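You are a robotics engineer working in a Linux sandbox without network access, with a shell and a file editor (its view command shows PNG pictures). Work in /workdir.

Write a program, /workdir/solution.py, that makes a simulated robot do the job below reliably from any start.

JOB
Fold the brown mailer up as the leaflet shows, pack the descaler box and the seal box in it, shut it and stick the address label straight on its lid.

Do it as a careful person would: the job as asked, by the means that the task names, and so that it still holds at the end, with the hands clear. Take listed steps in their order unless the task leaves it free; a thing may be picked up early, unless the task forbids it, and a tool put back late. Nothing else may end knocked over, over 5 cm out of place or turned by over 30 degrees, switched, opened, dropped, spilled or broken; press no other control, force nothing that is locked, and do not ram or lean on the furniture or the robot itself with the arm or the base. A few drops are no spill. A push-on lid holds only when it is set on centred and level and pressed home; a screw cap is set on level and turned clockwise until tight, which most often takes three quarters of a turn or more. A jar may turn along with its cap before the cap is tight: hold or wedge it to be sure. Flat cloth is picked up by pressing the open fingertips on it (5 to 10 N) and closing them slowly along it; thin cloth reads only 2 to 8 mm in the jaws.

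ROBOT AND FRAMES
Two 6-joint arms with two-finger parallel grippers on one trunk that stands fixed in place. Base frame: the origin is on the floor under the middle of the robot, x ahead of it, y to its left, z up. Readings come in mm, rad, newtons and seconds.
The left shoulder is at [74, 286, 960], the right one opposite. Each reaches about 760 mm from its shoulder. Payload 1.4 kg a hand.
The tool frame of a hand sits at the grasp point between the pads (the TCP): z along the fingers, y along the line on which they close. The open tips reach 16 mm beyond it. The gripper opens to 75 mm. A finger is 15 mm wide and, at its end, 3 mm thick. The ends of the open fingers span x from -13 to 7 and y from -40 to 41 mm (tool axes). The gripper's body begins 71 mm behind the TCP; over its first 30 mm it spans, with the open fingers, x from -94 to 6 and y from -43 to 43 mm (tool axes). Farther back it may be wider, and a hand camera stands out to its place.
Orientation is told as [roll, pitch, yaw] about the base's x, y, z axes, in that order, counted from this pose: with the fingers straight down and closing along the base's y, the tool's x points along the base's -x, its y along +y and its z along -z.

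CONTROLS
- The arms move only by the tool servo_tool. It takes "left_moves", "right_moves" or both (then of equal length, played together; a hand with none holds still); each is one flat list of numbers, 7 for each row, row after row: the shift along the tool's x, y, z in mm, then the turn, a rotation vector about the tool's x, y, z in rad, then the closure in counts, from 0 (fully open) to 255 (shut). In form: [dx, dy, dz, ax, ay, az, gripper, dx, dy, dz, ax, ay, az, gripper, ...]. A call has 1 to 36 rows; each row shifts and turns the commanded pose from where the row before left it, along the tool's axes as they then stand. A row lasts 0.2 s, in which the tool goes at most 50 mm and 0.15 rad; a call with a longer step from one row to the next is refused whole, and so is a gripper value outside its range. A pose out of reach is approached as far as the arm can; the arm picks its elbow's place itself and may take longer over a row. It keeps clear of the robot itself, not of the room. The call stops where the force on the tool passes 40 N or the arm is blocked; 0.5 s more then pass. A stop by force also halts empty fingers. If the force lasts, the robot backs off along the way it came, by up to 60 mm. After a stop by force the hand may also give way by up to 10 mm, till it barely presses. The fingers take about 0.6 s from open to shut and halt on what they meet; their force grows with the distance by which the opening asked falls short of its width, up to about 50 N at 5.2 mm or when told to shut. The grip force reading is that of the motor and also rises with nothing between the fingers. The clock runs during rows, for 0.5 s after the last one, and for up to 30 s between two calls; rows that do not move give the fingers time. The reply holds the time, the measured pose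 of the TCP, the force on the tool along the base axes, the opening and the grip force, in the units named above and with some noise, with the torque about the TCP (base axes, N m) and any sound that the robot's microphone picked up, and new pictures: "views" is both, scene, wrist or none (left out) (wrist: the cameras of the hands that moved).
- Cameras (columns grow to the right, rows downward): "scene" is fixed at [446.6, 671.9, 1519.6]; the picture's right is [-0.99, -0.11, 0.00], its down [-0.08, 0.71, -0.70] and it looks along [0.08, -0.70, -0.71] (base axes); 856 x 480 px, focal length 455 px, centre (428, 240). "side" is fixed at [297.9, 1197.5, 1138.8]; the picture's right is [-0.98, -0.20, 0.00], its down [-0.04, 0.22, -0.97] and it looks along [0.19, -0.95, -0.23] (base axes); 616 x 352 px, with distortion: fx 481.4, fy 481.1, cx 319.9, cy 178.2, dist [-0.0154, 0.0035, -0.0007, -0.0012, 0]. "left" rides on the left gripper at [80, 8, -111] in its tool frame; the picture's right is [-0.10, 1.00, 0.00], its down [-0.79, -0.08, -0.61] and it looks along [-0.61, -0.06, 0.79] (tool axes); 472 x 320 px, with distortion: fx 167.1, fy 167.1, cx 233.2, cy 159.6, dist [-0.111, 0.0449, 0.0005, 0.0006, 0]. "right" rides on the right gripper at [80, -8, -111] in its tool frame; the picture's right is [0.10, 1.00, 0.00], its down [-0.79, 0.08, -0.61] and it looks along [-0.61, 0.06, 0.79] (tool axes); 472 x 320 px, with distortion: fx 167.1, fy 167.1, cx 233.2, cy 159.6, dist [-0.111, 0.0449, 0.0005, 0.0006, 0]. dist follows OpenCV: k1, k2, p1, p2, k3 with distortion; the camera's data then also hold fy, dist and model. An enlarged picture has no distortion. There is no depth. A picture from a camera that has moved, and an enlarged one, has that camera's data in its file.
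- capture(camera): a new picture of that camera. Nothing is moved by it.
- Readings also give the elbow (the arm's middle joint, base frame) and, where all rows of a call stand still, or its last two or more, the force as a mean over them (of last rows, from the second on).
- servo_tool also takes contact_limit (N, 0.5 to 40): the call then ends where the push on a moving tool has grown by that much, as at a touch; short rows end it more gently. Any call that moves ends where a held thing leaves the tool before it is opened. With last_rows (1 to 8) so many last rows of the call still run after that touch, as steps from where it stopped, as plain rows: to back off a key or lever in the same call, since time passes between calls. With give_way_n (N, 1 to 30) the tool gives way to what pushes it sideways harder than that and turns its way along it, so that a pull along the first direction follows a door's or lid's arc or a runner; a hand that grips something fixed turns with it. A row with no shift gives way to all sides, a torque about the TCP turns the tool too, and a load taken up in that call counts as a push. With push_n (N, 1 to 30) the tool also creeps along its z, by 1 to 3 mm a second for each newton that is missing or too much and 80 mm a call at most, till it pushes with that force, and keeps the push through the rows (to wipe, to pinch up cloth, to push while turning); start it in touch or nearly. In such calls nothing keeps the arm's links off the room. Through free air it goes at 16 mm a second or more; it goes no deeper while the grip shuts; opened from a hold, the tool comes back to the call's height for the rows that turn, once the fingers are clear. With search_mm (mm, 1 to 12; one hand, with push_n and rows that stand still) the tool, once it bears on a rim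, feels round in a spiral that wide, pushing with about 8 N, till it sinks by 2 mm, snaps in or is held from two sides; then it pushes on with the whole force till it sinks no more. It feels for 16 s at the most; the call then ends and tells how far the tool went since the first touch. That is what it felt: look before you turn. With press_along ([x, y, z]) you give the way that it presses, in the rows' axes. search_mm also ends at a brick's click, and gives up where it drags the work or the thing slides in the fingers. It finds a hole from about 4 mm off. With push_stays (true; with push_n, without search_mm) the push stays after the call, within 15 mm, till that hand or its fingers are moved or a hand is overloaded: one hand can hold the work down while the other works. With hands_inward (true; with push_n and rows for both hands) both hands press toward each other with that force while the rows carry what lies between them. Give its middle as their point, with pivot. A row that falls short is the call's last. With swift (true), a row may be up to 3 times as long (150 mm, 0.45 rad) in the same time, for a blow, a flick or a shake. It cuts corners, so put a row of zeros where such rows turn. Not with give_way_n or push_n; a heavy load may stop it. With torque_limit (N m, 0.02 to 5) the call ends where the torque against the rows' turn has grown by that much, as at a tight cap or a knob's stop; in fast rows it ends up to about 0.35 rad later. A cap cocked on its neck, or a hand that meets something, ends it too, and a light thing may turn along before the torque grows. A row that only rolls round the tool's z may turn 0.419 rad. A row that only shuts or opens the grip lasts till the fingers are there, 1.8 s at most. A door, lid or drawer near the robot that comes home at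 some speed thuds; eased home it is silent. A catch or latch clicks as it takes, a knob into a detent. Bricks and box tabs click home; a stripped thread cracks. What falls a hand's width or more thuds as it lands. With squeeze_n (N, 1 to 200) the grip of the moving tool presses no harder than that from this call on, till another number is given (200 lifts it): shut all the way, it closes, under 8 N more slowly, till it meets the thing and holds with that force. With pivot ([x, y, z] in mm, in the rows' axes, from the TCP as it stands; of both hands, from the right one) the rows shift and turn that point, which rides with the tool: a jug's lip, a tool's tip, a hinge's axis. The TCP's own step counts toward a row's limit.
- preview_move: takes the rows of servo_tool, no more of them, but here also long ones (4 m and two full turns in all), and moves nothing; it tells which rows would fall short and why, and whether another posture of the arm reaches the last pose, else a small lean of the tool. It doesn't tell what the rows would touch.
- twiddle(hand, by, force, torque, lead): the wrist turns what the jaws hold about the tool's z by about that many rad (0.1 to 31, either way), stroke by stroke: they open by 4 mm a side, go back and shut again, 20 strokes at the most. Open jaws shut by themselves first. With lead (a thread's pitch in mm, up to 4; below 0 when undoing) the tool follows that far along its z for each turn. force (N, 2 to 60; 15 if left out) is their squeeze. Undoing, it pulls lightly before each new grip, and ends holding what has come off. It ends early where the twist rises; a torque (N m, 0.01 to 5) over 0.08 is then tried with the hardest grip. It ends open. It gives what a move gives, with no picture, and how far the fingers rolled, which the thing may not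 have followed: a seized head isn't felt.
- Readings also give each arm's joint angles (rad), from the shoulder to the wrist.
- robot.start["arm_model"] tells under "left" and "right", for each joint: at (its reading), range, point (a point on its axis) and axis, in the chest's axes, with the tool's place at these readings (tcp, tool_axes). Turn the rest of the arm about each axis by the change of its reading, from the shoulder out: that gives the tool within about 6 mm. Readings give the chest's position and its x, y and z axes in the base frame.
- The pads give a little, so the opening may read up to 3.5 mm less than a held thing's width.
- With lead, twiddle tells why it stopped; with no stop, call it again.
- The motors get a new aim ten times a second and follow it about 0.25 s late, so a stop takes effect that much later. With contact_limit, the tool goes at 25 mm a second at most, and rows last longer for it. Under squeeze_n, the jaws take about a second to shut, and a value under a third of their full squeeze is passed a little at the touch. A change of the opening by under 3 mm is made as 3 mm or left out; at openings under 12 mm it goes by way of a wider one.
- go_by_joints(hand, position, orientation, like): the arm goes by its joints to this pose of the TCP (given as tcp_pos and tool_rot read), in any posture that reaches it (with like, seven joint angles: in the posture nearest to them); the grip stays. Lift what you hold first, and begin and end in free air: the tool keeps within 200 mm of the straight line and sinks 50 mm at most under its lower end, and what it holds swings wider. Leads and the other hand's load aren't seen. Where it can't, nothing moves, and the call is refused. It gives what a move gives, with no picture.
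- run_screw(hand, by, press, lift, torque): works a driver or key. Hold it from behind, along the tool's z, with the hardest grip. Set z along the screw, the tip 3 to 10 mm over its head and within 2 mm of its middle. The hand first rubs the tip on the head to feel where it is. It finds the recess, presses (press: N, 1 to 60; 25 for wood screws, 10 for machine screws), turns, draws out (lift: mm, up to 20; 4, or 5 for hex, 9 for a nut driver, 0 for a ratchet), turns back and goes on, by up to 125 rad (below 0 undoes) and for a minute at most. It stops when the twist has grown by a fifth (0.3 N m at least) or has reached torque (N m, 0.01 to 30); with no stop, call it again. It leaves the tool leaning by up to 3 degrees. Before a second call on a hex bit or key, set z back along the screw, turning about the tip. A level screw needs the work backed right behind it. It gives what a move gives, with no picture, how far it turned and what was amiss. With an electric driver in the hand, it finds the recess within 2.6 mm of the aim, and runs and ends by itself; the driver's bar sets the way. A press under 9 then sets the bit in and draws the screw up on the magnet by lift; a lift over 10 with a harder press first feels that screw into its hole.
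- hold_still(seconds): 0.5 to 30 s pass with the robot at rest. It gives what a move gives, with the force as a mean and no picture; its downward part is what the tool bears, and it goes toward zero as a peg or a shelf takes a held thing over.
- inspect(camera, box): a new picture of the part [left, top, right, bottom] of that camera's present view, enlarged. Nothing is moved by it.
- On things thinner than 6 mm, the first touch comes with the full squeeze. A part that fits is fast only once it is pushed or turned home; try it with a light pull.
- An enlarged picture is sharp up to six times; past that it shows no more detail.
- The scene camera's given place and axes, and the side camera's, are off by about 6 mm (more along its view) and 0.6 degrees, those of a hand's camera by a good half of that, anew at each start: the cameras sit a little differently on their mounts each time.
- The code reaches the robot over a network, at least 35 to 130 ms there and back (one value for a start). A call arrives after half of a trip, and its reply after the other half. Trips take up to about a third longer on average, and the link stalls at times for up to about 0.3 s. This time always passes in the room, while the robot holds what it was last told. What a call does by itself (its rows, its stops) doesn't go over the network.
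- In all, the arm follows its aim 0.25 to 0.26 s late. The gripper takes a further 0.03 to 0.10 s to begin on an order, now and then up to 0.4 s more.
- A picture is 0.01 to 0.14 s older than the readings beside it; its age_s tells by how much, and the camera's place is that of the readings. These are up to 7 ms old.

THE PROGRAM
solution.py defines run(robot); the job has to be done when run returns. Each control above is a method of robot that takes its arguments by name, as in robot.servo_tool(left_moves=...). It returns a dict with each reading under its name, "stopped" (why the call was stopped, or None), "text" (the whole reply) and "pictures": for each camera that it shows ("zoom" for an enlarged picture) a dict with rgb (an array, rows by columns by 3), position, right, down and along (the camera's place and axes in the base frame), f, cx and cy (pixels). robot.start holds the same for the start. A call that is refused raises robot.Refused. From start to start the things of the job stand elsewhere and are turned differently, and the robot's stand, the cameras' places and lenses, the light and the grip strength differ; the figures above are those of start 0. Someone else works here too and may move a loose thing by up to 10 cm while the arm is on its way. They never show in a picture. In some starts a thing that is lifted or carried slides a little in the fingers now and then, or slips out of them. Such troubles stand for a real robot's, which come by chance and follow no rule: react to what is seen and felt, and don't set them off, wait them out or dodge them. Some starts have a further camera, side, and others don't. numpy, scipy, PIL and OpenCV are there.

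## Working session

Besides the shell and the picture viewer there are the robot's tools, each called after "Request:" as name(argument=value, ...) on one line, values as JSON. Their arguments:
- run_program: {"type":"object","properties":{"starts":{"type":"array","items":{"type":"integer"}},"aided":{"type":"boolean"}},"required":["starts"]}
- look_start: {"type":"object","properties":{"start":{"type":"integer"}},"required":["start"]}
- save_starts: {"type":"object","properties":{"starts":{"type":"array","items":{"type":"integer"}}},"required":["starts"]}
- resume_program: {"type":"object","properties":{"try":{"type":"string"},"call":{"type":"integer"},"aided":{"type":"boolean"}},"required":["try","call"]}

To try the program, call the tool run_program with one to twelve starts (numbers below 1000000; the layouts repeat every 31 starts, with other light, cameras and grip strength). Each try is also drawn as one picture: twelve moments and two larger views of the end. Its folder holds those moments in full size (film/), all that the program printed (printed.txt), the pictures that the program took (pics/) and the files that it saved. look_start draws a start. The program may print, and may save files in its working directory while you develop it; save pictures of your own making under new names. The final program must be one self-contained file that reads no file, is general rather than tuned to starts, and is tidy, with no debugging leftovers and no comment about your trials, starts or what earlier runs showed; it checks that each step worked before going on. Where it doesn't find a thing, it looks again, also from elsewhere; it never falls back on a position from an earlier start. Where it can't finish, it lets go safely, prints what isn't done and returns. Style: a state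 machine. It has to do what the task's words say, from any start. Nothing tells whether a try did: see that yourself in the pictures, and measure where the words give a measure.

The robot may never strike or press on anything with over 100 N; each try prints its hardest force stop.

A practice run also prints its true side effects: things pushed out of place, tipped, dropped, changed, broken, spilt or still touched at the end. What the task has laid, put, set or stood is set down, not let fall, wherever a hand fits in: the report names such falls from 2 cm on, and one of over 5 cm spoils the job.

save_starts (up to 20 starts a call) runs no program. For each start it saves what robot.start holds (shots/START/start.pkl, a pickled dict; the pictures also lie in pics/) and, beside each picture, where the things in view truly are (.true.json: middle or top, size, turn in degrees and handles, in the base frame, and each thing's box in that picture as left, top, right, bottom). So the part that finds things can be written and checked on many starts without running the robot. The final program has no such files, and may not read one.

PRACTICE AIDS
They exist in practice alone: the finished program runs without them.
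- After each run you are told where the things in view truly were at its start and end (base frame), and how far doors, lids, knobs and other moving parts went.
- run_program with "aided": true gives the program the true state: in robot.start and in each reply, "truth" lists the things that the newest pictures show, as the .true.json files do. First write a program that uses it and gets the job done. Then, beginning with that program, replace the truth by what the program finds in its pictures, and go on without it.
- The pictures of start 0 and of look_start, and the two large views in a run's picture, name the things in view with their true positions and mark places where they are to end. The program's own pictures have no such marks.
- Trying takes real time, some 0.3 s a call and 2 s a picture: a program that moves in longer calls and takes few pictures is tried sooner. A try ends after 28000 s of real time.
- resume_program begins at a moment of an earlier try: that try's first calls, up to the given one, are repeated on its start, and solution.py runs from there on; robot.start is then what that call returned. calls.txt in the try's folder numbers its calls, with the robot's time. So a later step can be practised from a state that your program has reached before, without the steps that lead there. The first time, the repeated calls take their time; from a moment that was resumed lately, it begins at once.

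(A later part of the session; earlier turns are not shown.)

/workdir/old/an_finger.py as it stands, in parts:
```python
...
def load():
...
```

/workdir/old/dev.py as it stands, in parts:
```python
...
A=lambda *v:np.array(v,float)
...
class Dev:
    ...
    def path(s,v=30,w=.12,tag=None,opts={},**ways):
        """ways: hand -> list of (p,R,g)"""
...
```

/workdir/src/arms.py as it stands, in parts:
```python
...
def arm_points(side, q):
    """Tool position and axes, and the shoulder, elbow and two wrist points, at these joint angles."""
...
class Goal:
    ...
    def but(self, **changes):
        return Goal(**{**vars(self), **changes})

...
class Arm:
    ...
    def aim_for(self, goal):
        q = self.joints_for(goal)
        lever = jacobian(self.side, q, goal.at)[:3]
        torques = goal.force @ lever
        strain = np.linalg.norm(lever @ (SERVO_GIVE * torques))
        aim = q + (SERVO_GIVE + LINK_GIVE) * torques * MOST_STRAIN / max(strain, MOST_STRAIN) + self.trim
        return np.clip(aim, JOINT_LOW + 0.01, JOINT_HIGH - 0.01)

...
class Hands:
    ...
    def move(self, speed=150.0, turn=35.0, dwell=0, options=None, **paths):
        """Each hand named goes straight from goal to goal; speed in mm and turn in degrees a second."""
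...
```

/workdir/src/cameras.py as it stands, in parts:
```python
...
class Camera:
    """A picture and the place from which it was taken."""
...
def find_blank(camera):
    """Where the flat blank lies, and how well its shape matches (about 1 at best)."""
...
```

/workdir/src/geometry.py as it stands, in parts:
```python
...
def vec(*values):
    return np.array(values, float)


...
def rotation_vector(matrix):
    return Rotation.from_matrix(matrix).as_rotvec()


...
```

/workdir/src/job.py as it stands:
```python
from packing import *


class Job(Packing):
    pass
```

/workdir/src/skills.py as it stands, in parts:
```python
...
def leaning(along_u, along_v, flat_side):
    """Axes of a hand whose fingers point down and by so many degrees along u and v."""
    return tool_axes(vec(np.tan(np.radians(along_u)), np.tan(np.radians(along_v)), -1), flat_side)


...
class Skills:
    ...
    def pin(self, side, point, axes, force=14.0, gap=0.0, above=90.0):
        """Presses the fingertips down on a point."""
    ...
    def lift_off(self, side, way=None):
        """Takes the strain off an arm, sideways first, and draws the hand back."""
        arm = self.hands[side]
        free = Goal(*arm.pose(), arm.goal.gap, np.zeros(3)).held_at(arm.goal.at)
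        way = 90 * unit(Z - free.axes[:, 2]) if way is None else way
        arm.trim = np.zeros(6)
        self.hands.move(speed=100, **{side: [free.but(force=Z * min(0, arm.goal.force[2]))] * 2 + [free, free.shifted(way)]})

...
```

```bash
cd /workdir; ls -d runs/07[0-2]*; for f in runs/072*; do echo == $f; grep -E "roll|low|close|pinched|over|palm|TROUBLE|click" $f/log.txt $f/printed.txt -h 2>/dev/null | sed -E 's/ (lfe|rfe|lbe|lw|rw|TF|LID)[=?]-?[0-9]+//g' | cut -c1-170 | tail -22; done; for s in 1 2 6; do echo "== $s"; grep -E "MARK (G|E|H)|pinched|close 82" runs/071_start$s/log.txt | sed -E 's/ (lfe|lbe|lw|rw|TF|LID)[=?]-?[0-9]+//g' | cut -c1-170; done
```

```text
runs/070_start0
runs/071_start1
runs/071_start2
runs/071_start3
runs/071_start4
runs/071_start5
runs/071_start6
runs/072_start1
== runs/072_start1
#322 roll (45, 85) |r e4,-2,-7 F-3,1,-3 o17 | 401,230,741 y-79 B=77 F=91 rbe=97 RI=23 RO=90 RT=61
#323 roll (42, 64) |r e4,0,-0 F-2,1,-3 o14 | 402,230,742 y-79 B=77 F=91 rbe=96 RI=40 RO=90 RT=61
#324 roll (48, 40) |r e4,3,6 F-3,2,-4 o15 g50.3 | 402,230,741 y-79 B=77 F=91 rbe=94 RI=69 RO=90 RT=54
#325 roll (54, 20) |r e2,5,11 F-3,2,-6 o22 | 402,231,741 y-79 B=78 F=91 rbe=92 RI=93 RO=90 RT=46
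#326 roll (56, 8) |r e3,6,13 F-3,2,-8 o32 | 402,231,741 y-79 B=78 F=91 rbe=91 RI=100 RO=90 RT=45
#328 low |r e4,4,-0 F-3,2,-6 o27 | 402,231,741 y-78 B=78 F=91 rbe=89 RI=100 RO=88 RT=44
#329 close 65 |r e2,4,0 F-2,1,-5 o21 | 402,231,741 y-78 B=79 F=91 rbe=90 RI=109 RO=89 RT=43
#330 close 74 |r e0,4,1 F-2,1,-5 o21 g30.1 | 402,231,741 y-78 B=79 F=91 rbe=89 RI=114 RO=89 RT=44
#331 close 82 |r e-3,4,0 F-2,1,-5 o20 g28.1 | 402,231,742 y-78 B=80 F=91 rbe=89 RI=115 RO=89 RT=45
#332 pinched |r e-4,3,0 F-1,1,-4 o16 g20.5 |l e-1,-6,-3 F-1,-0,-17 o39 g2.3 | 402,231,742 y-78 B=80 F=91 rbe=89 RI=117 RO=89 RT=50
#336 over |r e3,-1,-2 F-2,6,-5 o15 g13.3 | 404,234,741 y-77 B=82 F=90 rbe=90 RI=118 RO=90 RT=57
#337 palm 6 15 [97. 28. 18.] |r e2,-0,8 F-3,8,-13 o60 g13.3 | 404,234,741 y-77 B=82 F=90 rbe=89 RI=112 RO=90 RT=63
#338 palm 6 0 [98. 28. 18.] |r e4,0,8 F-3,8,-13 o60 g9.6 | 404,234,741 y-77 B=82 F=90 rbe=90 RI=114 RO=90 RT=65
#339 palm 6 13 [97. 29. 18.] |r e2,1,8 F-3,8,-13 o60 | 404,234,741 y-77 B=82 F=90 rbe=89 RI=110 RO=90 RT=66
#340 palm 10 15 [95. 29. 17.] |r e1,1,7 F-3,8,-17 o92 | 404,234,741 y-77 B=83 F=90 rbe=90 RI=106 RO=90 RT=69
#341 palm 10 0 [96. 29. 17.] |r e1,1,7 F-3,8,-17 o92 g12.8 | 404,234,741 y-77 B=83 F=90 rbe=91 RI=107 RO=90 RT=68
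#342 palm 10 13 [96. 29. 17.] |r e1,1,7 F-3,8,-17 o92 | 404,234,741 y-77 B=83 F=90 rbe=91 RI=107 RO=90 RT=68
#343 palm 14 15 [95. 29. 17.] |r e0,1,7 F-3,8,-18 o101 | 404,234,741 y-77 B=83 F=90 rbe=90 RI=104 RO=90 RT=70
#344 palm 14 0 [95. 29. 17.] |r e0,1,7 F-3,8,-18 o101 g13.9 | 404,234,741 y-77 B=83 F=90 rbe=90 RI=105 RO=90 RT=69
#345 palm 14 13 [95. 29. 17.] |r e0,1,7 F-3,8,-18 o101 | 404,234,741 y-77 B=83 F=90 rbe=90 RI=105 RO=90 RT=69
TROUBLE the right tabs did not click ['6, in run', '344, in roll_side']
TROUBLE the right tabs did not click ['6, in run', '344, in roll_side']
== 1
#248 MARK G | 397,323,742 y7 B=83 F=89 rbe?-21 rfe=-17
#280 MARK E | 386,284,742 y-86 B=76 F=91 rbe=80 rfe=83
#314 MARK H | 401,230,742 y-79 B=76 F=91 rbe=80 rfe=87 RI=9 RO=42 RT=5
#331 close 82 |r e-1,6,1 F-2,1,-5 g23.3 | 402,231,742 y-79 B=80 F=91 rbe=89 rfe=89 RI=116 RO=89 RT=48
#332 pinched |r e3,6,-0 F-1,1,-4 g9.0 |l e-2,-6,-3 F-1,-0,-17 g2.3 | 402,231,742 y-79 B=81 F=91 rbe=90 rfe=89 RI=123 RO=90 RT=55
#337 pinched |r e0,-2,7 F1,1,-0 g10.6 | 401,231,742 y-79 B=82 F=91 rbe=89 rfe=90 RI=121 RO=90 RT=51
#346 pinched |r e1,1,4 F1,1,-0 g8.8 | 401,231,742 y-79 B=82 F=91 rbe=90 rfe=90 RI=121 RO=90 RT=56
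#355 pinched |r e0,6,10 F1,0,-1 g11.3 | 401,230,742 y-79 B=82 F=91 rbe=89 rfe=89 RI=122 RO=90 RT=48
== 2
#248 MARK G | 400,309,742 y9 B=86 F=90 rbe?-34 rfe=-27
#281 MARK E | 377,280,742 y-86 B=80 F=90 rbe=79 rfe=83
#316 MARK H | 392,229,742 y-78 B=80 F=90 rbe=79 rfe=87 RI=7 RO=43 RT=3
#335 close 82 |r e-2,3,0 F-1,-1,-0 | 393,231,741 y-78 B=84 F=90 rbe=89 rfe=89 RI=104 RO=89 RT=70
#336 pinched |r e-3,3,-0 F0,-1,0 g8.8 |l e1,-3,-1 F-0,-0,-17 g2.2 | 392,231,742 y-78 B=84 F=90 rbe=89 rfe=89 RI=110 RO=90 RT=69
#341 pinched |r e4,-2,1 F0,0,2 g8.8 | 393,230,743 y-78 t1 B=83 F=90 rbe=89 rfe=89 RI=111 RO=90 RT=68
#350 pinched |r e5,3,6 F-1,1,1 g8.8 | 396,229,742 y-78 B=83 F=89 rbe=90 rfe=90 RI=111 RO=90 RT=68
#359 pinched |r e4,4,2 F-1,1,1 g9.0 | 397,231,742 y-78 B=83 F=89 rbe=89 rfe=89 RI=111 RO=90 RT=68
== 6
#229 MARK G | 399,322,742 y5 B=89 F=90 rbe?-38 rfe=-32
#260 MARK E | 378,289,742 y-86 B=81 F=90 rbe=82 rfe=84
#298 MARK H | 390,242,742 y-78 B=82 F=90 rbe=82 rfe=86 RI=9 RO=42 RT=4
#318 close 82 |r e-1,5,1 F-1,-1,-0 | 390,245,742 y-77 B=85 F=90 rbe=89 rfe=89 RI=103 RO=90 RT=70
#319 pinched |r e-2,4,2 F0,-1,0 g8.8 |l e-0,-4,-0 F-2,0,-17 g2.1 | 389,246,742 y-77 B=85 F=90 rbe=89 rfe=89 RI=110 RO=90 RT=69
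#324 pinched |r e1,1,2 F-0,-0,1 g10.8 | 389,246,742 y-77 B=85 F=90 rbe=89 rfe=89 RI=106 RO=90 RT=69
#333 pinched |r e4,1,2 F-1,1,2 g12.2 | 394,243,744 y-77 t1 B=84 F=90 rbe=90 rfe=90 RI=101 RO=90 RT=71
#342 pinched |r e2,3,5 F-1,0,1 g12.9 | 394,244,743 y-77 t1 B=84 F=89 rbe=90 rfe=90 RI=97 RO=90 RT=73
```

```bash
cd /workdir; for s in 3 4 5; do echo "== $s"; tail -9 runs/071_start$s/log.txt | sed -E 's/ (lfe|lbe|lw|rw|TF|LID|rbe|rfe)[=?]-?[0-9]+//g' | cut -c1-330; done; tail -3 runs/071_start5/calls.txt | cut -c1-400
```

```text
== 3
#165 lifted |l e-2,0,-1 F2,0,-1 g2.4 | 401,290,767 y8 t9 B=86 LO=3
#170 under |r e-1,1,-0 F-0,1,-1 | 401,290,767 y8 t9 B=86 LO=3
   seen  q0.62 ~3 ~1 ~2 [396.4 291.5] 7.4 front=24 back=79 lid=-5
#180 pinned |l e-1,1,-2 F-0,0,-19 |r e-1,2,-0 F-0,1,-1 | 409,296,741 y8 B=86 F=16
#181 lift 25 |r e-3,6,-9 F-0,-1,5 | 409,296,741 y8 B=86 F=22
#182 lift 45 |r e-4,-1,-11 F0,1,5 | 409,296,742 y8 B=86 F=32
   #183 extra {'stops so far': 1, 'stopped in row 2 (right hand)': 'the arm was blocked (hand on something outside); the commanded pose is now the measured one'}
TROUBLE a move was cut short: stopped in row 2 (right hand): the arm was blocked (hand on something outside); the commanded pose is now the measured one ['8, in run', '160, in raise_front_wall', '295, in track', '242, in move']
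#183 trouble |l e-2,4,4 F0,0,-22 |r e0,0,0 F0,0,0 | 407,298,744 y6 t3 B=85 F=22
== 4
#202 again |r e2,0,0 F-0,0,-0 | 394,294,741 y2 B=86 F=47
#203 push 70 |r e-1,0,-6 F0,2,1 | 394,294,741 y2 B=86 F=61
#204 push 90 |r e-2,1,-4 F-0,2,1 | 394,294,741 y2 B=86 F=84
#205 push 110 |r e-6,-0,-4 F1,4,-1 | 394,294,741 y2 B=86 F=105
#206 push 130 |r e-3,1,2 F0,3,-3 | 394,294,741 y2 B=86 F=125
#207 push 140 |r e-3,1,2 F0,4,-6 | 394,294,741 y2 B=86 F=135
   #208 extra {'stops so far': 1, 'stopped in row 5 (right hand)': 'the arm was blocked (hand on something outside); the commanded pose is now the measured one'}
TROUBLE a move was cut short: stopped in row 5 (right hand): the arm was blocked (hand on something outside); the commanded pose is now the measured one ['8, in run', '174, in raise_front_wall', '302, in press', '242, in move']
#208 trouble |l e-5,4,4 F0,-0,-21 |r e0,0,0 F0,0,0 | 398,336,742 y-2 B=85 F=83
== 5
[0.7 1.1 0.5 0.6 2.3 0.2 2.  1.4 0.4 0.9 0.7 0.4 2.3 0.3 1.5 1.2 0.6 1.6 0.9 1.5 0.8 2.1]
#99 turned |l e-1,-1,0 F0,0,1 |r e-1,0,1 F-2,2,-8 | 390,218,741 y-44 
   seen  q0.93 [390.6 219.5] -43.6 
#117 turned |l e-4,-4,0 F-1,-1,-4 |r e-3,0,1 F0,2,-8 | 377,222,741 y8 
   seen  q0.93 [378.7 224.4] 8.7 
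   #126 extra {'stops so far': '1, the hardest at 40 N', 'stopped in row 2 (left hand)': 'the force on the tool passed its limit at 40 N (the readings are from after the stop); the commanded pose is now the measured one'}
TROUBLE a move was cut short: stopped in row 2 (left hand): the force on the tool passed its limit at 40 N (the readings are from after the stop); the commanded pose is now the measured one ['6, in run', '63, in place_blank', '30, in slide_blank', '91, in pin', '242, in move']
#126 trouble |l e0,0,0 F0,0,0 |r e2,-1,-1 F-0,0,1 | 377,222,742 y8 
125 216.8 s servo_tool
126 217.9 s servo_tool
127 217.9 s inspect
```

```bash
cd /workdir; cat > /tmp/s/blk.py <<'E'
import sys,glob,pickle; sys.path.insert(0,'/workdir/src')
from arms import *
np.set_printoptions(precision=2,suppress=True,linewidth=200)
rows=[]
for f in sorted(glob.glob('/workdir/runs/0[6-8]*/wrench.pkl')):
    if '087' in f: continue
    for n,h,aim,q,w in pickle.load(open(f,'rb')):
        a,b=arm_points(h,aim),arm_points(h,q)
        o=np.linalg.norm(a[0]-b[0]);r=np.degrees(np.linalg.norm(rotation_vector(a[1].T@b[1])))
        rows.append((o,r,f.split('/')[3],n,h,aim-q,np.linalg.norm(w[:3])))
seen=set()
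for o,r,f,n,h,dq,w in sorted(rows,key=lambda x:-x[0]):
    k=(f,h,n//15)
    if k in seen: continue
    seen.add(k)
    if len(seen)>16: break
    print('%.0f %.0f'%(o,r),f,n,h,dq,'%.0f'%w)
for run,ns in(('071_start3',(181,182)),('071_start4',(206,207)),('071_start5',(124,125))):
    for o,r,f,n,h,dq,w in rows:
        if f==run and n in ns: print('%.0f %.0f'%(o,r),f,n,h,dq,'%.0f'%w)
E
python3 /tmp/s/blk.py; ls runs/071_start5; grep -l "blocked" runs/*/printed.txt runs/*/log.txt
```

```text
140 31 077_start0 634 left [-0.01  0.12  0.1   0.24 -0.29 -0.07] 26
88 18 077_start0 629 left [-0.01  0.06  0.06  0.17 -0.15 -0.04] 15
73 10 075_start0 490 right [ 0.    0.08  0.04  0.05  0.03 -0.02] 1
73 10 075_start0 495 right [ 0.    0.08  0.04  0.05  0.03 -0.02] 2
72 10 075_start0 478 right [-0.    0.08  0.04  0.05  0.02 -0.01] 1
63 10 080_start0 621 right [-0.01  0.05  0.04  0.05 -0.1  -0.04] 10
63 10 080_start0 630 right [-0.01  0.05  0.04  0.06 -0.1  -0.04] 10
61 11 075_start0 515 right [ 0.    0.16 -0.13  0.21 -0.04 -0.08] 1
60 10 079_start0 591 right [ 0.    0.05  0.03  0.09 -0.04 -0.02] 8
47 10 080_start0 639 left [ 0.01  0.05  0.03  0.08 -0.03 -0.02] 11
43 10 079_start0 597 left [ 0.01  0.05  0.03 -0.06  0.17 -0.03] 20
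43 10 076_start0 564 left [-0.    0.05  0.03 -0.02  0.17  0.02] 18
42 10 077_start0 596 left [ 0.    0.06  0.03 -0.05  0.16 -0.01] 22
42 9 079_start0 584 left [ 0.    0.05  0.03 -0.05  0.16 -0.  ] 19
42 9 077_start0 581 left [ 0.    0.06  0.03 -0.06  0.16 -0.  ] 21
42 10 076_start0 539 left [ 0.01  0.05  0.02 -0.03  0.16  0.  ] 15
calls.txt
film
film.png
log.pkl
log.txt
ov_0104_v0.png
ov_0104_v1.png
ov_0104_v2.png
ov_0122_v0.png
ov_0122_v1.png
ov_0122_v2.png
pics
printed.txt
solution.py
runs/025_start0/printed.txt
runs/026_start0/printed.txt
runs/031_start0/printed.txt
runs/039_start0/printed.txt
runs/058_start0/printed.txt
runs/071_start3/printed.txt
runs/071_start4/printed.txt
runs/071_start3/log.txt
runs/071_start4/log.txt
```

```bash
cd /workdir; cat > solution.py <<'E'
import sys; sys.path.insert(0,'/workdir/src')
from dev import *
import arms
np.set_printoptions(precision=2)
@experiment
def run(d):
    H=d.hands;arms.MOST_STRAIN=400;d.find_blank();d.mind_board=False
    a=H['left']
    for tag,p,ax,way,step,sp in (('out58',vec(690,440,740),leaning(58,10,Y),-Z,1,80),('out58fast',vec(690,440,740),leaning(58,10,Y),-Z,3,80),('side55',vec(420,400,740),leaning(0,-55,-X),-Z,1.5,80),('vert',vec(540,420,740),leaning(5,0,-X),-Z,1.5,80),('out40',vec(640,420,740),leaning(40,5,-X),-Z,2,80)):
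        d.pin('left',p,ax,force=3);last=None
        for f in np.arange(4,34,step):
            g=a.goal.but(force=f*way);aim=a.aim_for(g);A,B=arm_points('left',aim),arm_points('left',a.joints)
            now='%s F%.0f o%.0f r%.0f dq%s'%(tag,f,np.linalg.norm(A[0]-B[0]),np.degrees(np.linalg.norm(rotation_vector(A[1].T@B[1]))),aim-a.joints)
            try: H.move(speed=sp,dwell=2,left=g)
            except Trouble as e: print(last,'\n',now,str(e)[20:80]);break
            last=now+' read %s'%a.wrench[:3].round()
        else: print(last,'never')
        d.lift_off('left')
E
python3 mock.py 0
```

```text
MOCK pin 129 {'left table': -1}
MOCK run 14 {'left table': -1}
MOCK swing 97 {'left reach': (np.float64(-0.39), '[ 36.  79.  30. 110.  48.  51.]')}
MOCK pin 127 {'left reach': (np.float64(-0.36), '[ 35.  81.  30. 108.  48.  51.]')}
MOCK pin 129 {'left reach': (np.float64(-0.09), '[32. 82. 42. 93. 46. 47.]')}
MOCK run 14 {'left reach': (np.float64(-0.08), '[32. 82. 42. 93. 46. 47.]')}
MOCK lift_off 146 {'left reach': (np.float64(-0.45), '[ 36.  79.  30. 114.  46.  51.]')}
mock done []
```

```bash
cd /workdir; sed -i "s/vec(690,440,740),leaning(58,10,Y)/vec(670,440,740),leaning(58,10,-X)/g; s/vec(420,400,740),leaning(0,-55,-X)/vec(420,400,740),leaning(0,-50,-X)/; s/vec(640,420,740),leaning(40,5,-X)/vec(620,420,740),leaning(40,5,-X)/" solution.py; ALL=1 python3 mock.py 0 2>&1 | sort | uniq -c | sort -rn | head
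```

```text
     40 MOCK run 14 {'left table': -24}
     20 MOCK run 14 {'left reach': (np.float64(0.07), '[31. 76. 52. 84. 49. 43.]')}
      2 MOCK pin 129 {'left table': -24}
      2 MOCK pin 127 {'left table': -18}
      1 mock done []
      1 MOCK swing 97 {'left reach': (np.float64(0.04), '[13. 67. 30. 78. 89. 13.]')}
      1 MOCK swing 97 {'left reach': (np.float64(-0.33), '[ 34.  77.  30. 107.  51.  47.]')}
      1 MOCK pin 129 {'left reach': (np.float64(0.06), '[31. 75. 52. 84. 49. 43.]')}
      1 MOCK pin 127 {'left reach': (np.float64(-0.24), '[ 34.  76.  37. 101.  50.  46.]')}
      1 MOCK lift_off 146 {'left table': -19}
```

```bash
cd /workdir; cat > solution.py <<'E'
import sys; sys.path.insert(0,'/workdir/src')
from dev import *
import arms
np.set_printoptions(precision=2)
@experiment
def run(d):
    H=d.hands;arms.MOST_STRAIN=400;d.find_blank();d.mind_board=False
    for h,tag,p,ax,way,step,sp in (('right','out45',vec(370,270,743),leaning(26,48,-X),-Z,1,80),('right','out45fast',vec(370,270,743),leaning(26,48,-X),-Z,3,80),('right','in36',vec(400,140,743),leaning(36,0,-X),-Z,1.5,80),('left','side55',vec(420,400,740),leaning(0,-50,-X),-Z,1.5,80),('left','vert',vec(540,420,740),leaning(5,0,-X),-Z,1.5,80)):
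        a=H[h];d.pin(h,p,ax,force=3);last=None
        for f in np.arange(4,34,step):
            g=a.goal.but(force=f*way);aim=a.aim_for(g);A,B=arm_points(h,aim),arm_points(h,a.joints)
            now='%s F%.0f o%.0f r%.0f dq%s'%(tag,f,np.linalg.norm(A[0]-B[0]),np.degrees(np.linalg.norm(rotation_vector(A[1].T@B[1]))),aim-a.joints)
            try: H.move(speed=sp,dwell=2,**{h:g})
            except Trouble as e: print(last,'\n',now,str(e)[20:80]);break
            last=now+' read %s'%a.wrench[:3].round()
        else: print(last,'never')
        d.lift_off(h)
E
ALL=1 python3 mock.py 0 2>&1 | cut -c1-60| sort | uniq -c | sort -rn | head -5
```

```text
     20 MOCK run 13 {'left reach': (np.float64(0.07), '[31. 76. 52. 
      1 mock done []
      1 MOCK swing 97 {'left reach': (np.float64(0.04), '[13. 67. 30
      1 MOCK swing 97 {'left reach': (np.float64(-0.33), '[ 34.  77.
      1 MOCK pin 129 {'left reach': (np.float64(0.06), '[31. 75. 52.
```

Request:
run_program(starts=[0])

```text
start 0: the program ran to its end; ended at 72 s after 48 calls; force stops 0; side effects: none; picture: runs/088_start0/film.png
truly, at the start (base frame, mm): brown mailer middle [424.0, 115.0, 741.0], turned -84.0 degrees; descaler box middle [561.0, -416.0, 762.0], turned -17.0 degrees; brown mailer inside top [428.0, 115.0, 743.0], turned -84.0 degrees; seal box middle [586.0, -335.0, 761.0], turned -17.0 degrees; address label middle [616.0, -241.0, 827.0], turned -17.0 degrees; brown mailer right front ear middle [345.0, -16.0, 741.0], turned to -0.0 degrees (shut 90.0, open 0.0); brown mailer front wall middle [332.0, 106.0, 741.0], turned to 0.0 degrees (shut 90.0, open 0.0); brown mailer right outer wall middle [437.0, -15.0, 741.0], turned to 0.0 degrees (shut 90.0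, open 0.0); brown mailer right wall top middle [440.0, -49.0, 741.0], turned to 0.0 degrees (shut 90.0, open 0.0); brown mailer left front ear middle [321.0, 228.0, 741.0], turned to -0.0 degrees (shut 90.0, open 0.0); brown mailer right inner wall middle [443.0, -84.0, 741.0], turned to 0.0 degrees (shut 90.0, open 0.0); brown mailer left outer wall middle [412.0, 244.0, 741.0], turned to 0.0 degrees (shut 90.0, open 0.0); brown mailer right back ear middle [527.0, 2.0, 741.0], turned to 0.0 degrees (shut 90.0, open 0.0); brown mailer back wall middle [517.0, 124.0, 741.0], turned to -0.0 degrees (shut 90.0, open 0.0); brown mailer left wall top middle [408.0, 279.0, 741.0], turned to 0.0 degrees (shut 90.0, open 0.0); brown mailer left inner wall middle [405.0, 313.0, 741.0], turned to 0.0 degrees (shut 90.0, open 0.0)
truly, at the end (base frame, mm): brown mailer middle [430.0, 125.0, 742.0], turned -86.0 degrees; descaler box middle [561.0, -416.0, 762.0], turned -17.0 degrees; brown mailer inside top [434.0, 125.0, 743.0], turned -86.0 degrees; seal box middle [586.0, -335.0, 761.0], turned -17.0 degrees; address label middle [616.0, -241.0, 827.0], turned -17.0 degrees; brown mailer front wall middle [337.0, 119.0, 742.0], turned to 0.0 degrees (shut 90.0, open 0.0); brown mailer left front ear middle [330.0, 241.0, 742.0], turned to 0.0 degrees (shut 90.0, open 0.0); brown mailer right front ear middle [346.0, -3.0, 742.0], turned to 0.0 degrees (shut 90.0, open 0.0); brown mailer left outer wall middle [421.0, 255.0, 742.0], turned to 0.0 degrees (shut 90.0, open 0.0); brown mailer right outer wall middle [438.0, -5.0, 742.0], turned to 0.0 degrees (shut 90.0, open 0.0); brown mailer back wall middle [523.0, 131.0, 742.0], turned to -0.0 degrees (shut 90.0, open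 0.0); brown mailer left wall top middle [418.0, 289.0, 742.0], turned to 0.2 degrees (shut 90.0, open 0.0); brown mailer right wall top middle [441.0, -40.0, 742.0], turned to -0.0 degrees (shut 90.0, open 0.0); brown mailer left back ear middle [513.0, 253.0, 742.0], turned to 0.0 degrees (shut 90.0, open 0.0); brown mailer right back ear middle [529.0, 9.0, 742.0], turned to 0.0 degrees (shut 90.0, open 0.0); brown mailer left inner wall middle [416.0, 324.0, 742.0], turned to -0.0 degrees (shut 90.0, open 0.0)
truly, parts that move: brown mailer right front ear turns from 90 (shut) to 0 (open) degrees: -0 at the start, -0 to -0 on the way, 0 at the end; brown mailer front wall turns from 90 (shut) to 0 (open) degrees: 0 at the start, 0 to 0 on the way, 0 at the end; brown mailer right outer wall turns from 90 (shut) to 0 (open) degrees: 0 at the start, 0 to 0 on the way, 0 at the end; brown mailer right wall top turns from 90 (shut) to 0 (open) degrees: 0 at the start, 0 to 0 on the way, -0 at the end; brown mailer left front ear turns from 90 (shut) to 0 (open) degrees: -0 at the start, -0 to -0 on the way, 0 at the end; brown mailer right inner wall turns from 90 (shut) to 0 (open) degrees: 0 at the start, 0 to 0 on the way, 0 at the end; brown mailer left outer wall turns from 90 (shut) to 0 (open) degrees: 0 at the start, 0 to 0 on the way, 0 at the end; brown mailer right back ear turns from 90 (shut) to 0 (open) degrees: 0 at the start, 0 to 0 on the way, 0 at the end
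   #13 extra {'stops so far': 1, 'stopped in row 3 (right hand)': 'the arm was blocked; the commanded pose is now the measured one'}
   #14 extra {'stops so far': 1}
out45 F5 o123 r18 dq[ 0.01  0.09  0.06  0.17 -0.04 -0.04] read [ 0. -3. 14.] 
 out45 F6 o134 r20 dq[ 0.01  0.1   0.06  0.18 -0.04 -0.04] : stopped in row 3 (right hand): the arm was blocked; the co
   #15 extra {'stops so far': 1}
   #16 extra {'stops so far': 1}
   #17 extra {'stops so far': 1}
   #18 extra {'stops so far': 1}
   #19 extra {'stops so far': 1}
   #20 extra {'stops so far': 1}
   #21 extra {'stops so far': 1}
   #22 extra {'stops so far': 1}
   #23 extra {'stops so far': 2, 'stopped in row 3 (right hand)': 'the arm was blocked; the commanded pose is now the measured one'}
   #24 extra {'stops so far': 2}
None 
 out45fast F4 o107 r16 dq[-0.01  0.08  0.04  0.16 -0.04 -0.04] : stopped in row 3 (right hand): the arm was blocked; the co
   #25 extra {'stops so far': 2}
   #26 extra {'stops so far': 2}
   #27 extra {'stops so far': 2}
   #28 extra {'stops so far': 2}
   #29 extra {'stops so far': 2}
   #30 extra {'stops so far': 2}
   #31 extra {'stops so far': 2}
   #32 extra {'stops so far': 2}
   #33 extra {'stops so far': 2}
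   #34 extra {'stops so far': 2}
   #35 extra {'stops so far': 2}
   #36 extra {'stops so far': 2}
   #37 extra {'stops so far': 2}
   #38 extra {'stops so far': 2}
   #39 extra {'stops so far': 2}
   #40 extra {'stops so far': 2}
   #41 extra {'stops so far': 2}
   #42 extra {'stops so far': 2}
   #43 extra {'stops so far': 2}
   #44 extra {'stops so far': 2}
   #45 extra {'stops so far': 3, 'stopped in row 3 (right hand)': 'the arm was blocked (hand on something outside); the commanded pose is now the measured one'}
   #46 extra {'stops so far': 3}
in36 F24 o146 r21 dq[-0.01  0.17  0.08  0.1   0.14  0.01] read [-2.  0. 27.] 
 in36 F25 o155 r23 dq[-0.01  0.18  0.09  0.11  0.15  0.01] : stopped in row 3 (right hand): the arm was blocked (hand o
   #47 extra {'stops so far': 3}
TROUBLE the left hand cannot reach [420. 438. 822.] ['9, in run', '126, in pin', '97, in swing', '254, in move']
#47 trouble |l e-1,1,-1 F0,0,0 o1 |r e8,-1,-18 F0,-1,4 o18 |  y0
```

```bash
cd /workdir; ls runs/087_start0/ov_*; python3 - <<'E'
import cv2,numpy as np,glob
fs=['ov_0470_t0.png','ov_0485_t0.png','ov_0488_t0.png','ov_0494_t0.png']
ims=[cv2.imread('/workdir/runs/087_start0/'+f) for f in fs]
ims=[cv2.resize(i[120:520,222:722],None,fx=1,fy=1) for i in ims]
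cv2.imwrite('/workdir/pics/m.png',np.vstack([np.hstack(ims[:2]),np.hstack(ims[2:])]))
E
```

```text
runs/087_start0/ov_0458_v0.png
runs/087_start0/ov_0458_v1.png
runs/087_start0/ov_0464_t0.png
runs/087_start0/ov_0470_t0.png
runs/087_start0/ov_0485_t0.png
runs/087_start0/ov_0488_t0.png
runs/087_start0/ov_0494_t0.png
```

View /workdir/pics/m.png

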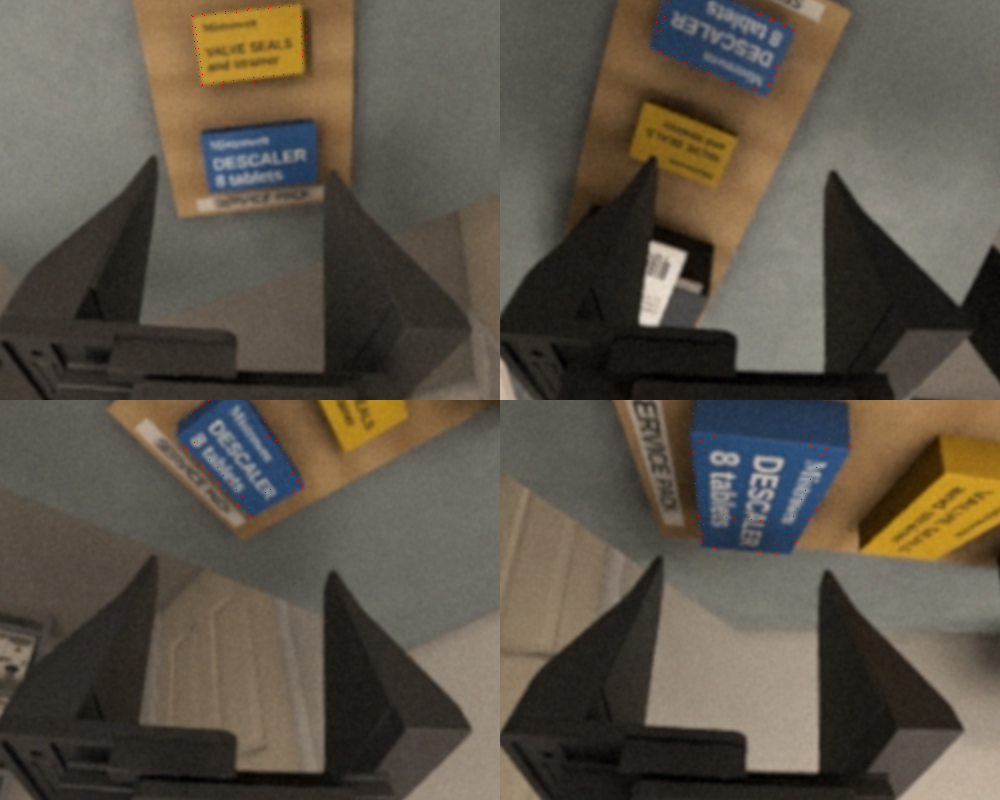

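```bash
cd /workdir; cat > /tmp/s/col.py <<'E'
import sys,glob,pickle,json; sys.path.insert(0,'/workdir/src')
from job import *
np.set_printoptions(precision=2,suppress=True,linewidth=200)
B=[];T=[];Yl=[];Bd=[]
for n in range(40):
    st=pickle.load(open(f'/workdir/shots/{n}/start.pkl','rb'))
    for cam in ('scene','right','left'):
        t=json.load(open(f'/workdir/shots/{n}/pics/000_{cam}.true.json'));t=t['things'] if isinstance(t,dict) else t
        c=Camera(st['pictures'][cam]);r,g,b=c.image.transpose(2,0,1);blue=(b-(r+g)/2)/(r+g+b+30);yel=(np.minimum(r,g)-b)/(r+g+b+30)
        for x in t:
            if x['name'] in('descaler box','seal box') and cam!='scene':
                l,tp,rr,bt=[int(v) for v in [v for k,v in x.items() if 'box' in k][0]];l=max(l,0);tp=max(tp,0)
                if rr-l<12 or bt-tp<12: continue
                im=blue if x['name'][0]=='d' else yel
                (B if x['name'][0]=='d' else Yl).append(np.percentile(im[tp:bt,l:rr],[50,70,90]))
        if cam!='scene': T.append(np.percentile(blue,[50,90,97]));Bd.append(np.percentile(yel,[50,90,97]))
for nm,a in(('blue',B),('allblue',T),('yel',Yl),('allyel',Bd)): a=np.array(a);print(nm,len(a),np.percentile(a,[5,25,50,95],axis=0).T)
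E
python3 /tmp/s/col.py; sed -n 140,160p src/cameras.py; ls runs/087_start0/pics | head -30 | tr '\n' ' '
```

```text
        inside = drawn(shape, yaw)
        around = drawn([surround], yaw) if np.ndim(surround) else cv2.dilate(inside, np.ones((2 * int(surround / step) + 1,) * 2))
        around *= 1 - inside
        _, score, _, (column, row) = cv2.minMaxLoc(cv2.matchTemplate(level, inside / inside.sum() - around / around.sum(), cv2.TM_CCORR))
        if score > best[0]:
            best = score, Frame(far - (row + half) * step, left - (column + half) * step, yaw, height)
    return best


def find_blank(camera):
    """Where the flat blank lies, and how well its shape matches (about 1 at best)."""
    score, place = match_shape(camera, camera.card(), [corners for *_, corners in PANELS.values()], 20, TABLE,
                               ((100, -300), (800, 700)), 5.0, range(-180, 180, 3))
    points, ways = blank_outline()
    for reach in (5, 3, 2):
        pixels, normals = camera.normals(place(points), ways @ place.axes.T)
        edges, fall = find_edges(camera.warmth(), pixels, normals, reach)
        clear = camera.shows(pixels) & (fall > 0.3 * np.percentile(fall, 75))
        place = place.moved(*least_squares(lambda x: ((camera.project(place.moved(*x)(points)) - edges) * normals).sum(1)[clear],
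                                           np.zeros(3), loss="soft_l1").x)
    return place, score
497_zoom.json 497_zoom.png 505_zoom.json 505_zoom.png 506_right.json 506_right.png 509_right.json 509_right.png 513_right.json 513_right.png 516_right.json 516_right.png 519_right.json 519_right.png 522_right.json 522_right.png 525_right.json 525_right.png 528_right.json 528_right.png 531_right.json 531_right.png 535_right.json 535_right.png 538_right.json 538_right.png 544_right.json 544_right.png 553_zoom.json 553_zoom.png Traceback (most recent call last):
  File "/tmp/s/col.py", line 12, in <module>
    l,tp,rr,bt=[int(v) for v in [v for k,v in x.items() if 'box' in k][0]];l=max(l,0);tp=max(tp,0)
                                ~~~~~~~~~~~~~~~~~~~~~~~~~~~~~~~~~~~~~~^^^
IndexError: list index out of range
```

```bash
cd /workdir; python3 -c "
import json;t=json.load(open('shots/0/pics/000_right.true.json'));t=t['things'] if isinstance(t,dict) else t;print(t[0])"
```

```text
{'name': 'brown mailer', 'centre': [424.0, 115.0, 741.0], 'size': [196.0, 123.0, 3.0], 'yaw': -84.0, 'tilt': 0, 'foot_top_z': [740.0, 743.0], 'box': [372, 164, 463, 194]}
```

```bash
cd /workdir; sed -i "s/if x\['name'\] in('descaler box','seal box') and cam!='scene':/if x['name'] in('descaler box','seal box') and cam!='scene' and 'box' in x:/; s/\[v for k,v in x.items() if 'box' in k\]\[0\]/x['box']/" /tmp/s/col.py; python3 /tmp/s/col.py
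```

```text
blue 60 [[-0.02  0.03  0.06  0.11]
 [ 0.07  0.11  0.13  0.19]
 [ 0.15  0.18  0.2   0.23]]
allblue 80 [[-0.05 -0.03 -0.02  0.  ]
 [-0.02 -0.01  0.    0.02]
 [-0.02 -0.01  0.01  0.03]]
yel 61 [[0.15 0.19 0.21 0.25]
 [0.23 0.24 0.25 0.26]
 [0.26 0.27 0.28 0.3 ]]
allyel 80 [[-0.    0.01  0.02  0.04]
 [ 0.03  0.05  0.07  0.09]
 [ 0.07  0.08  0.09  0.1 ]]
```

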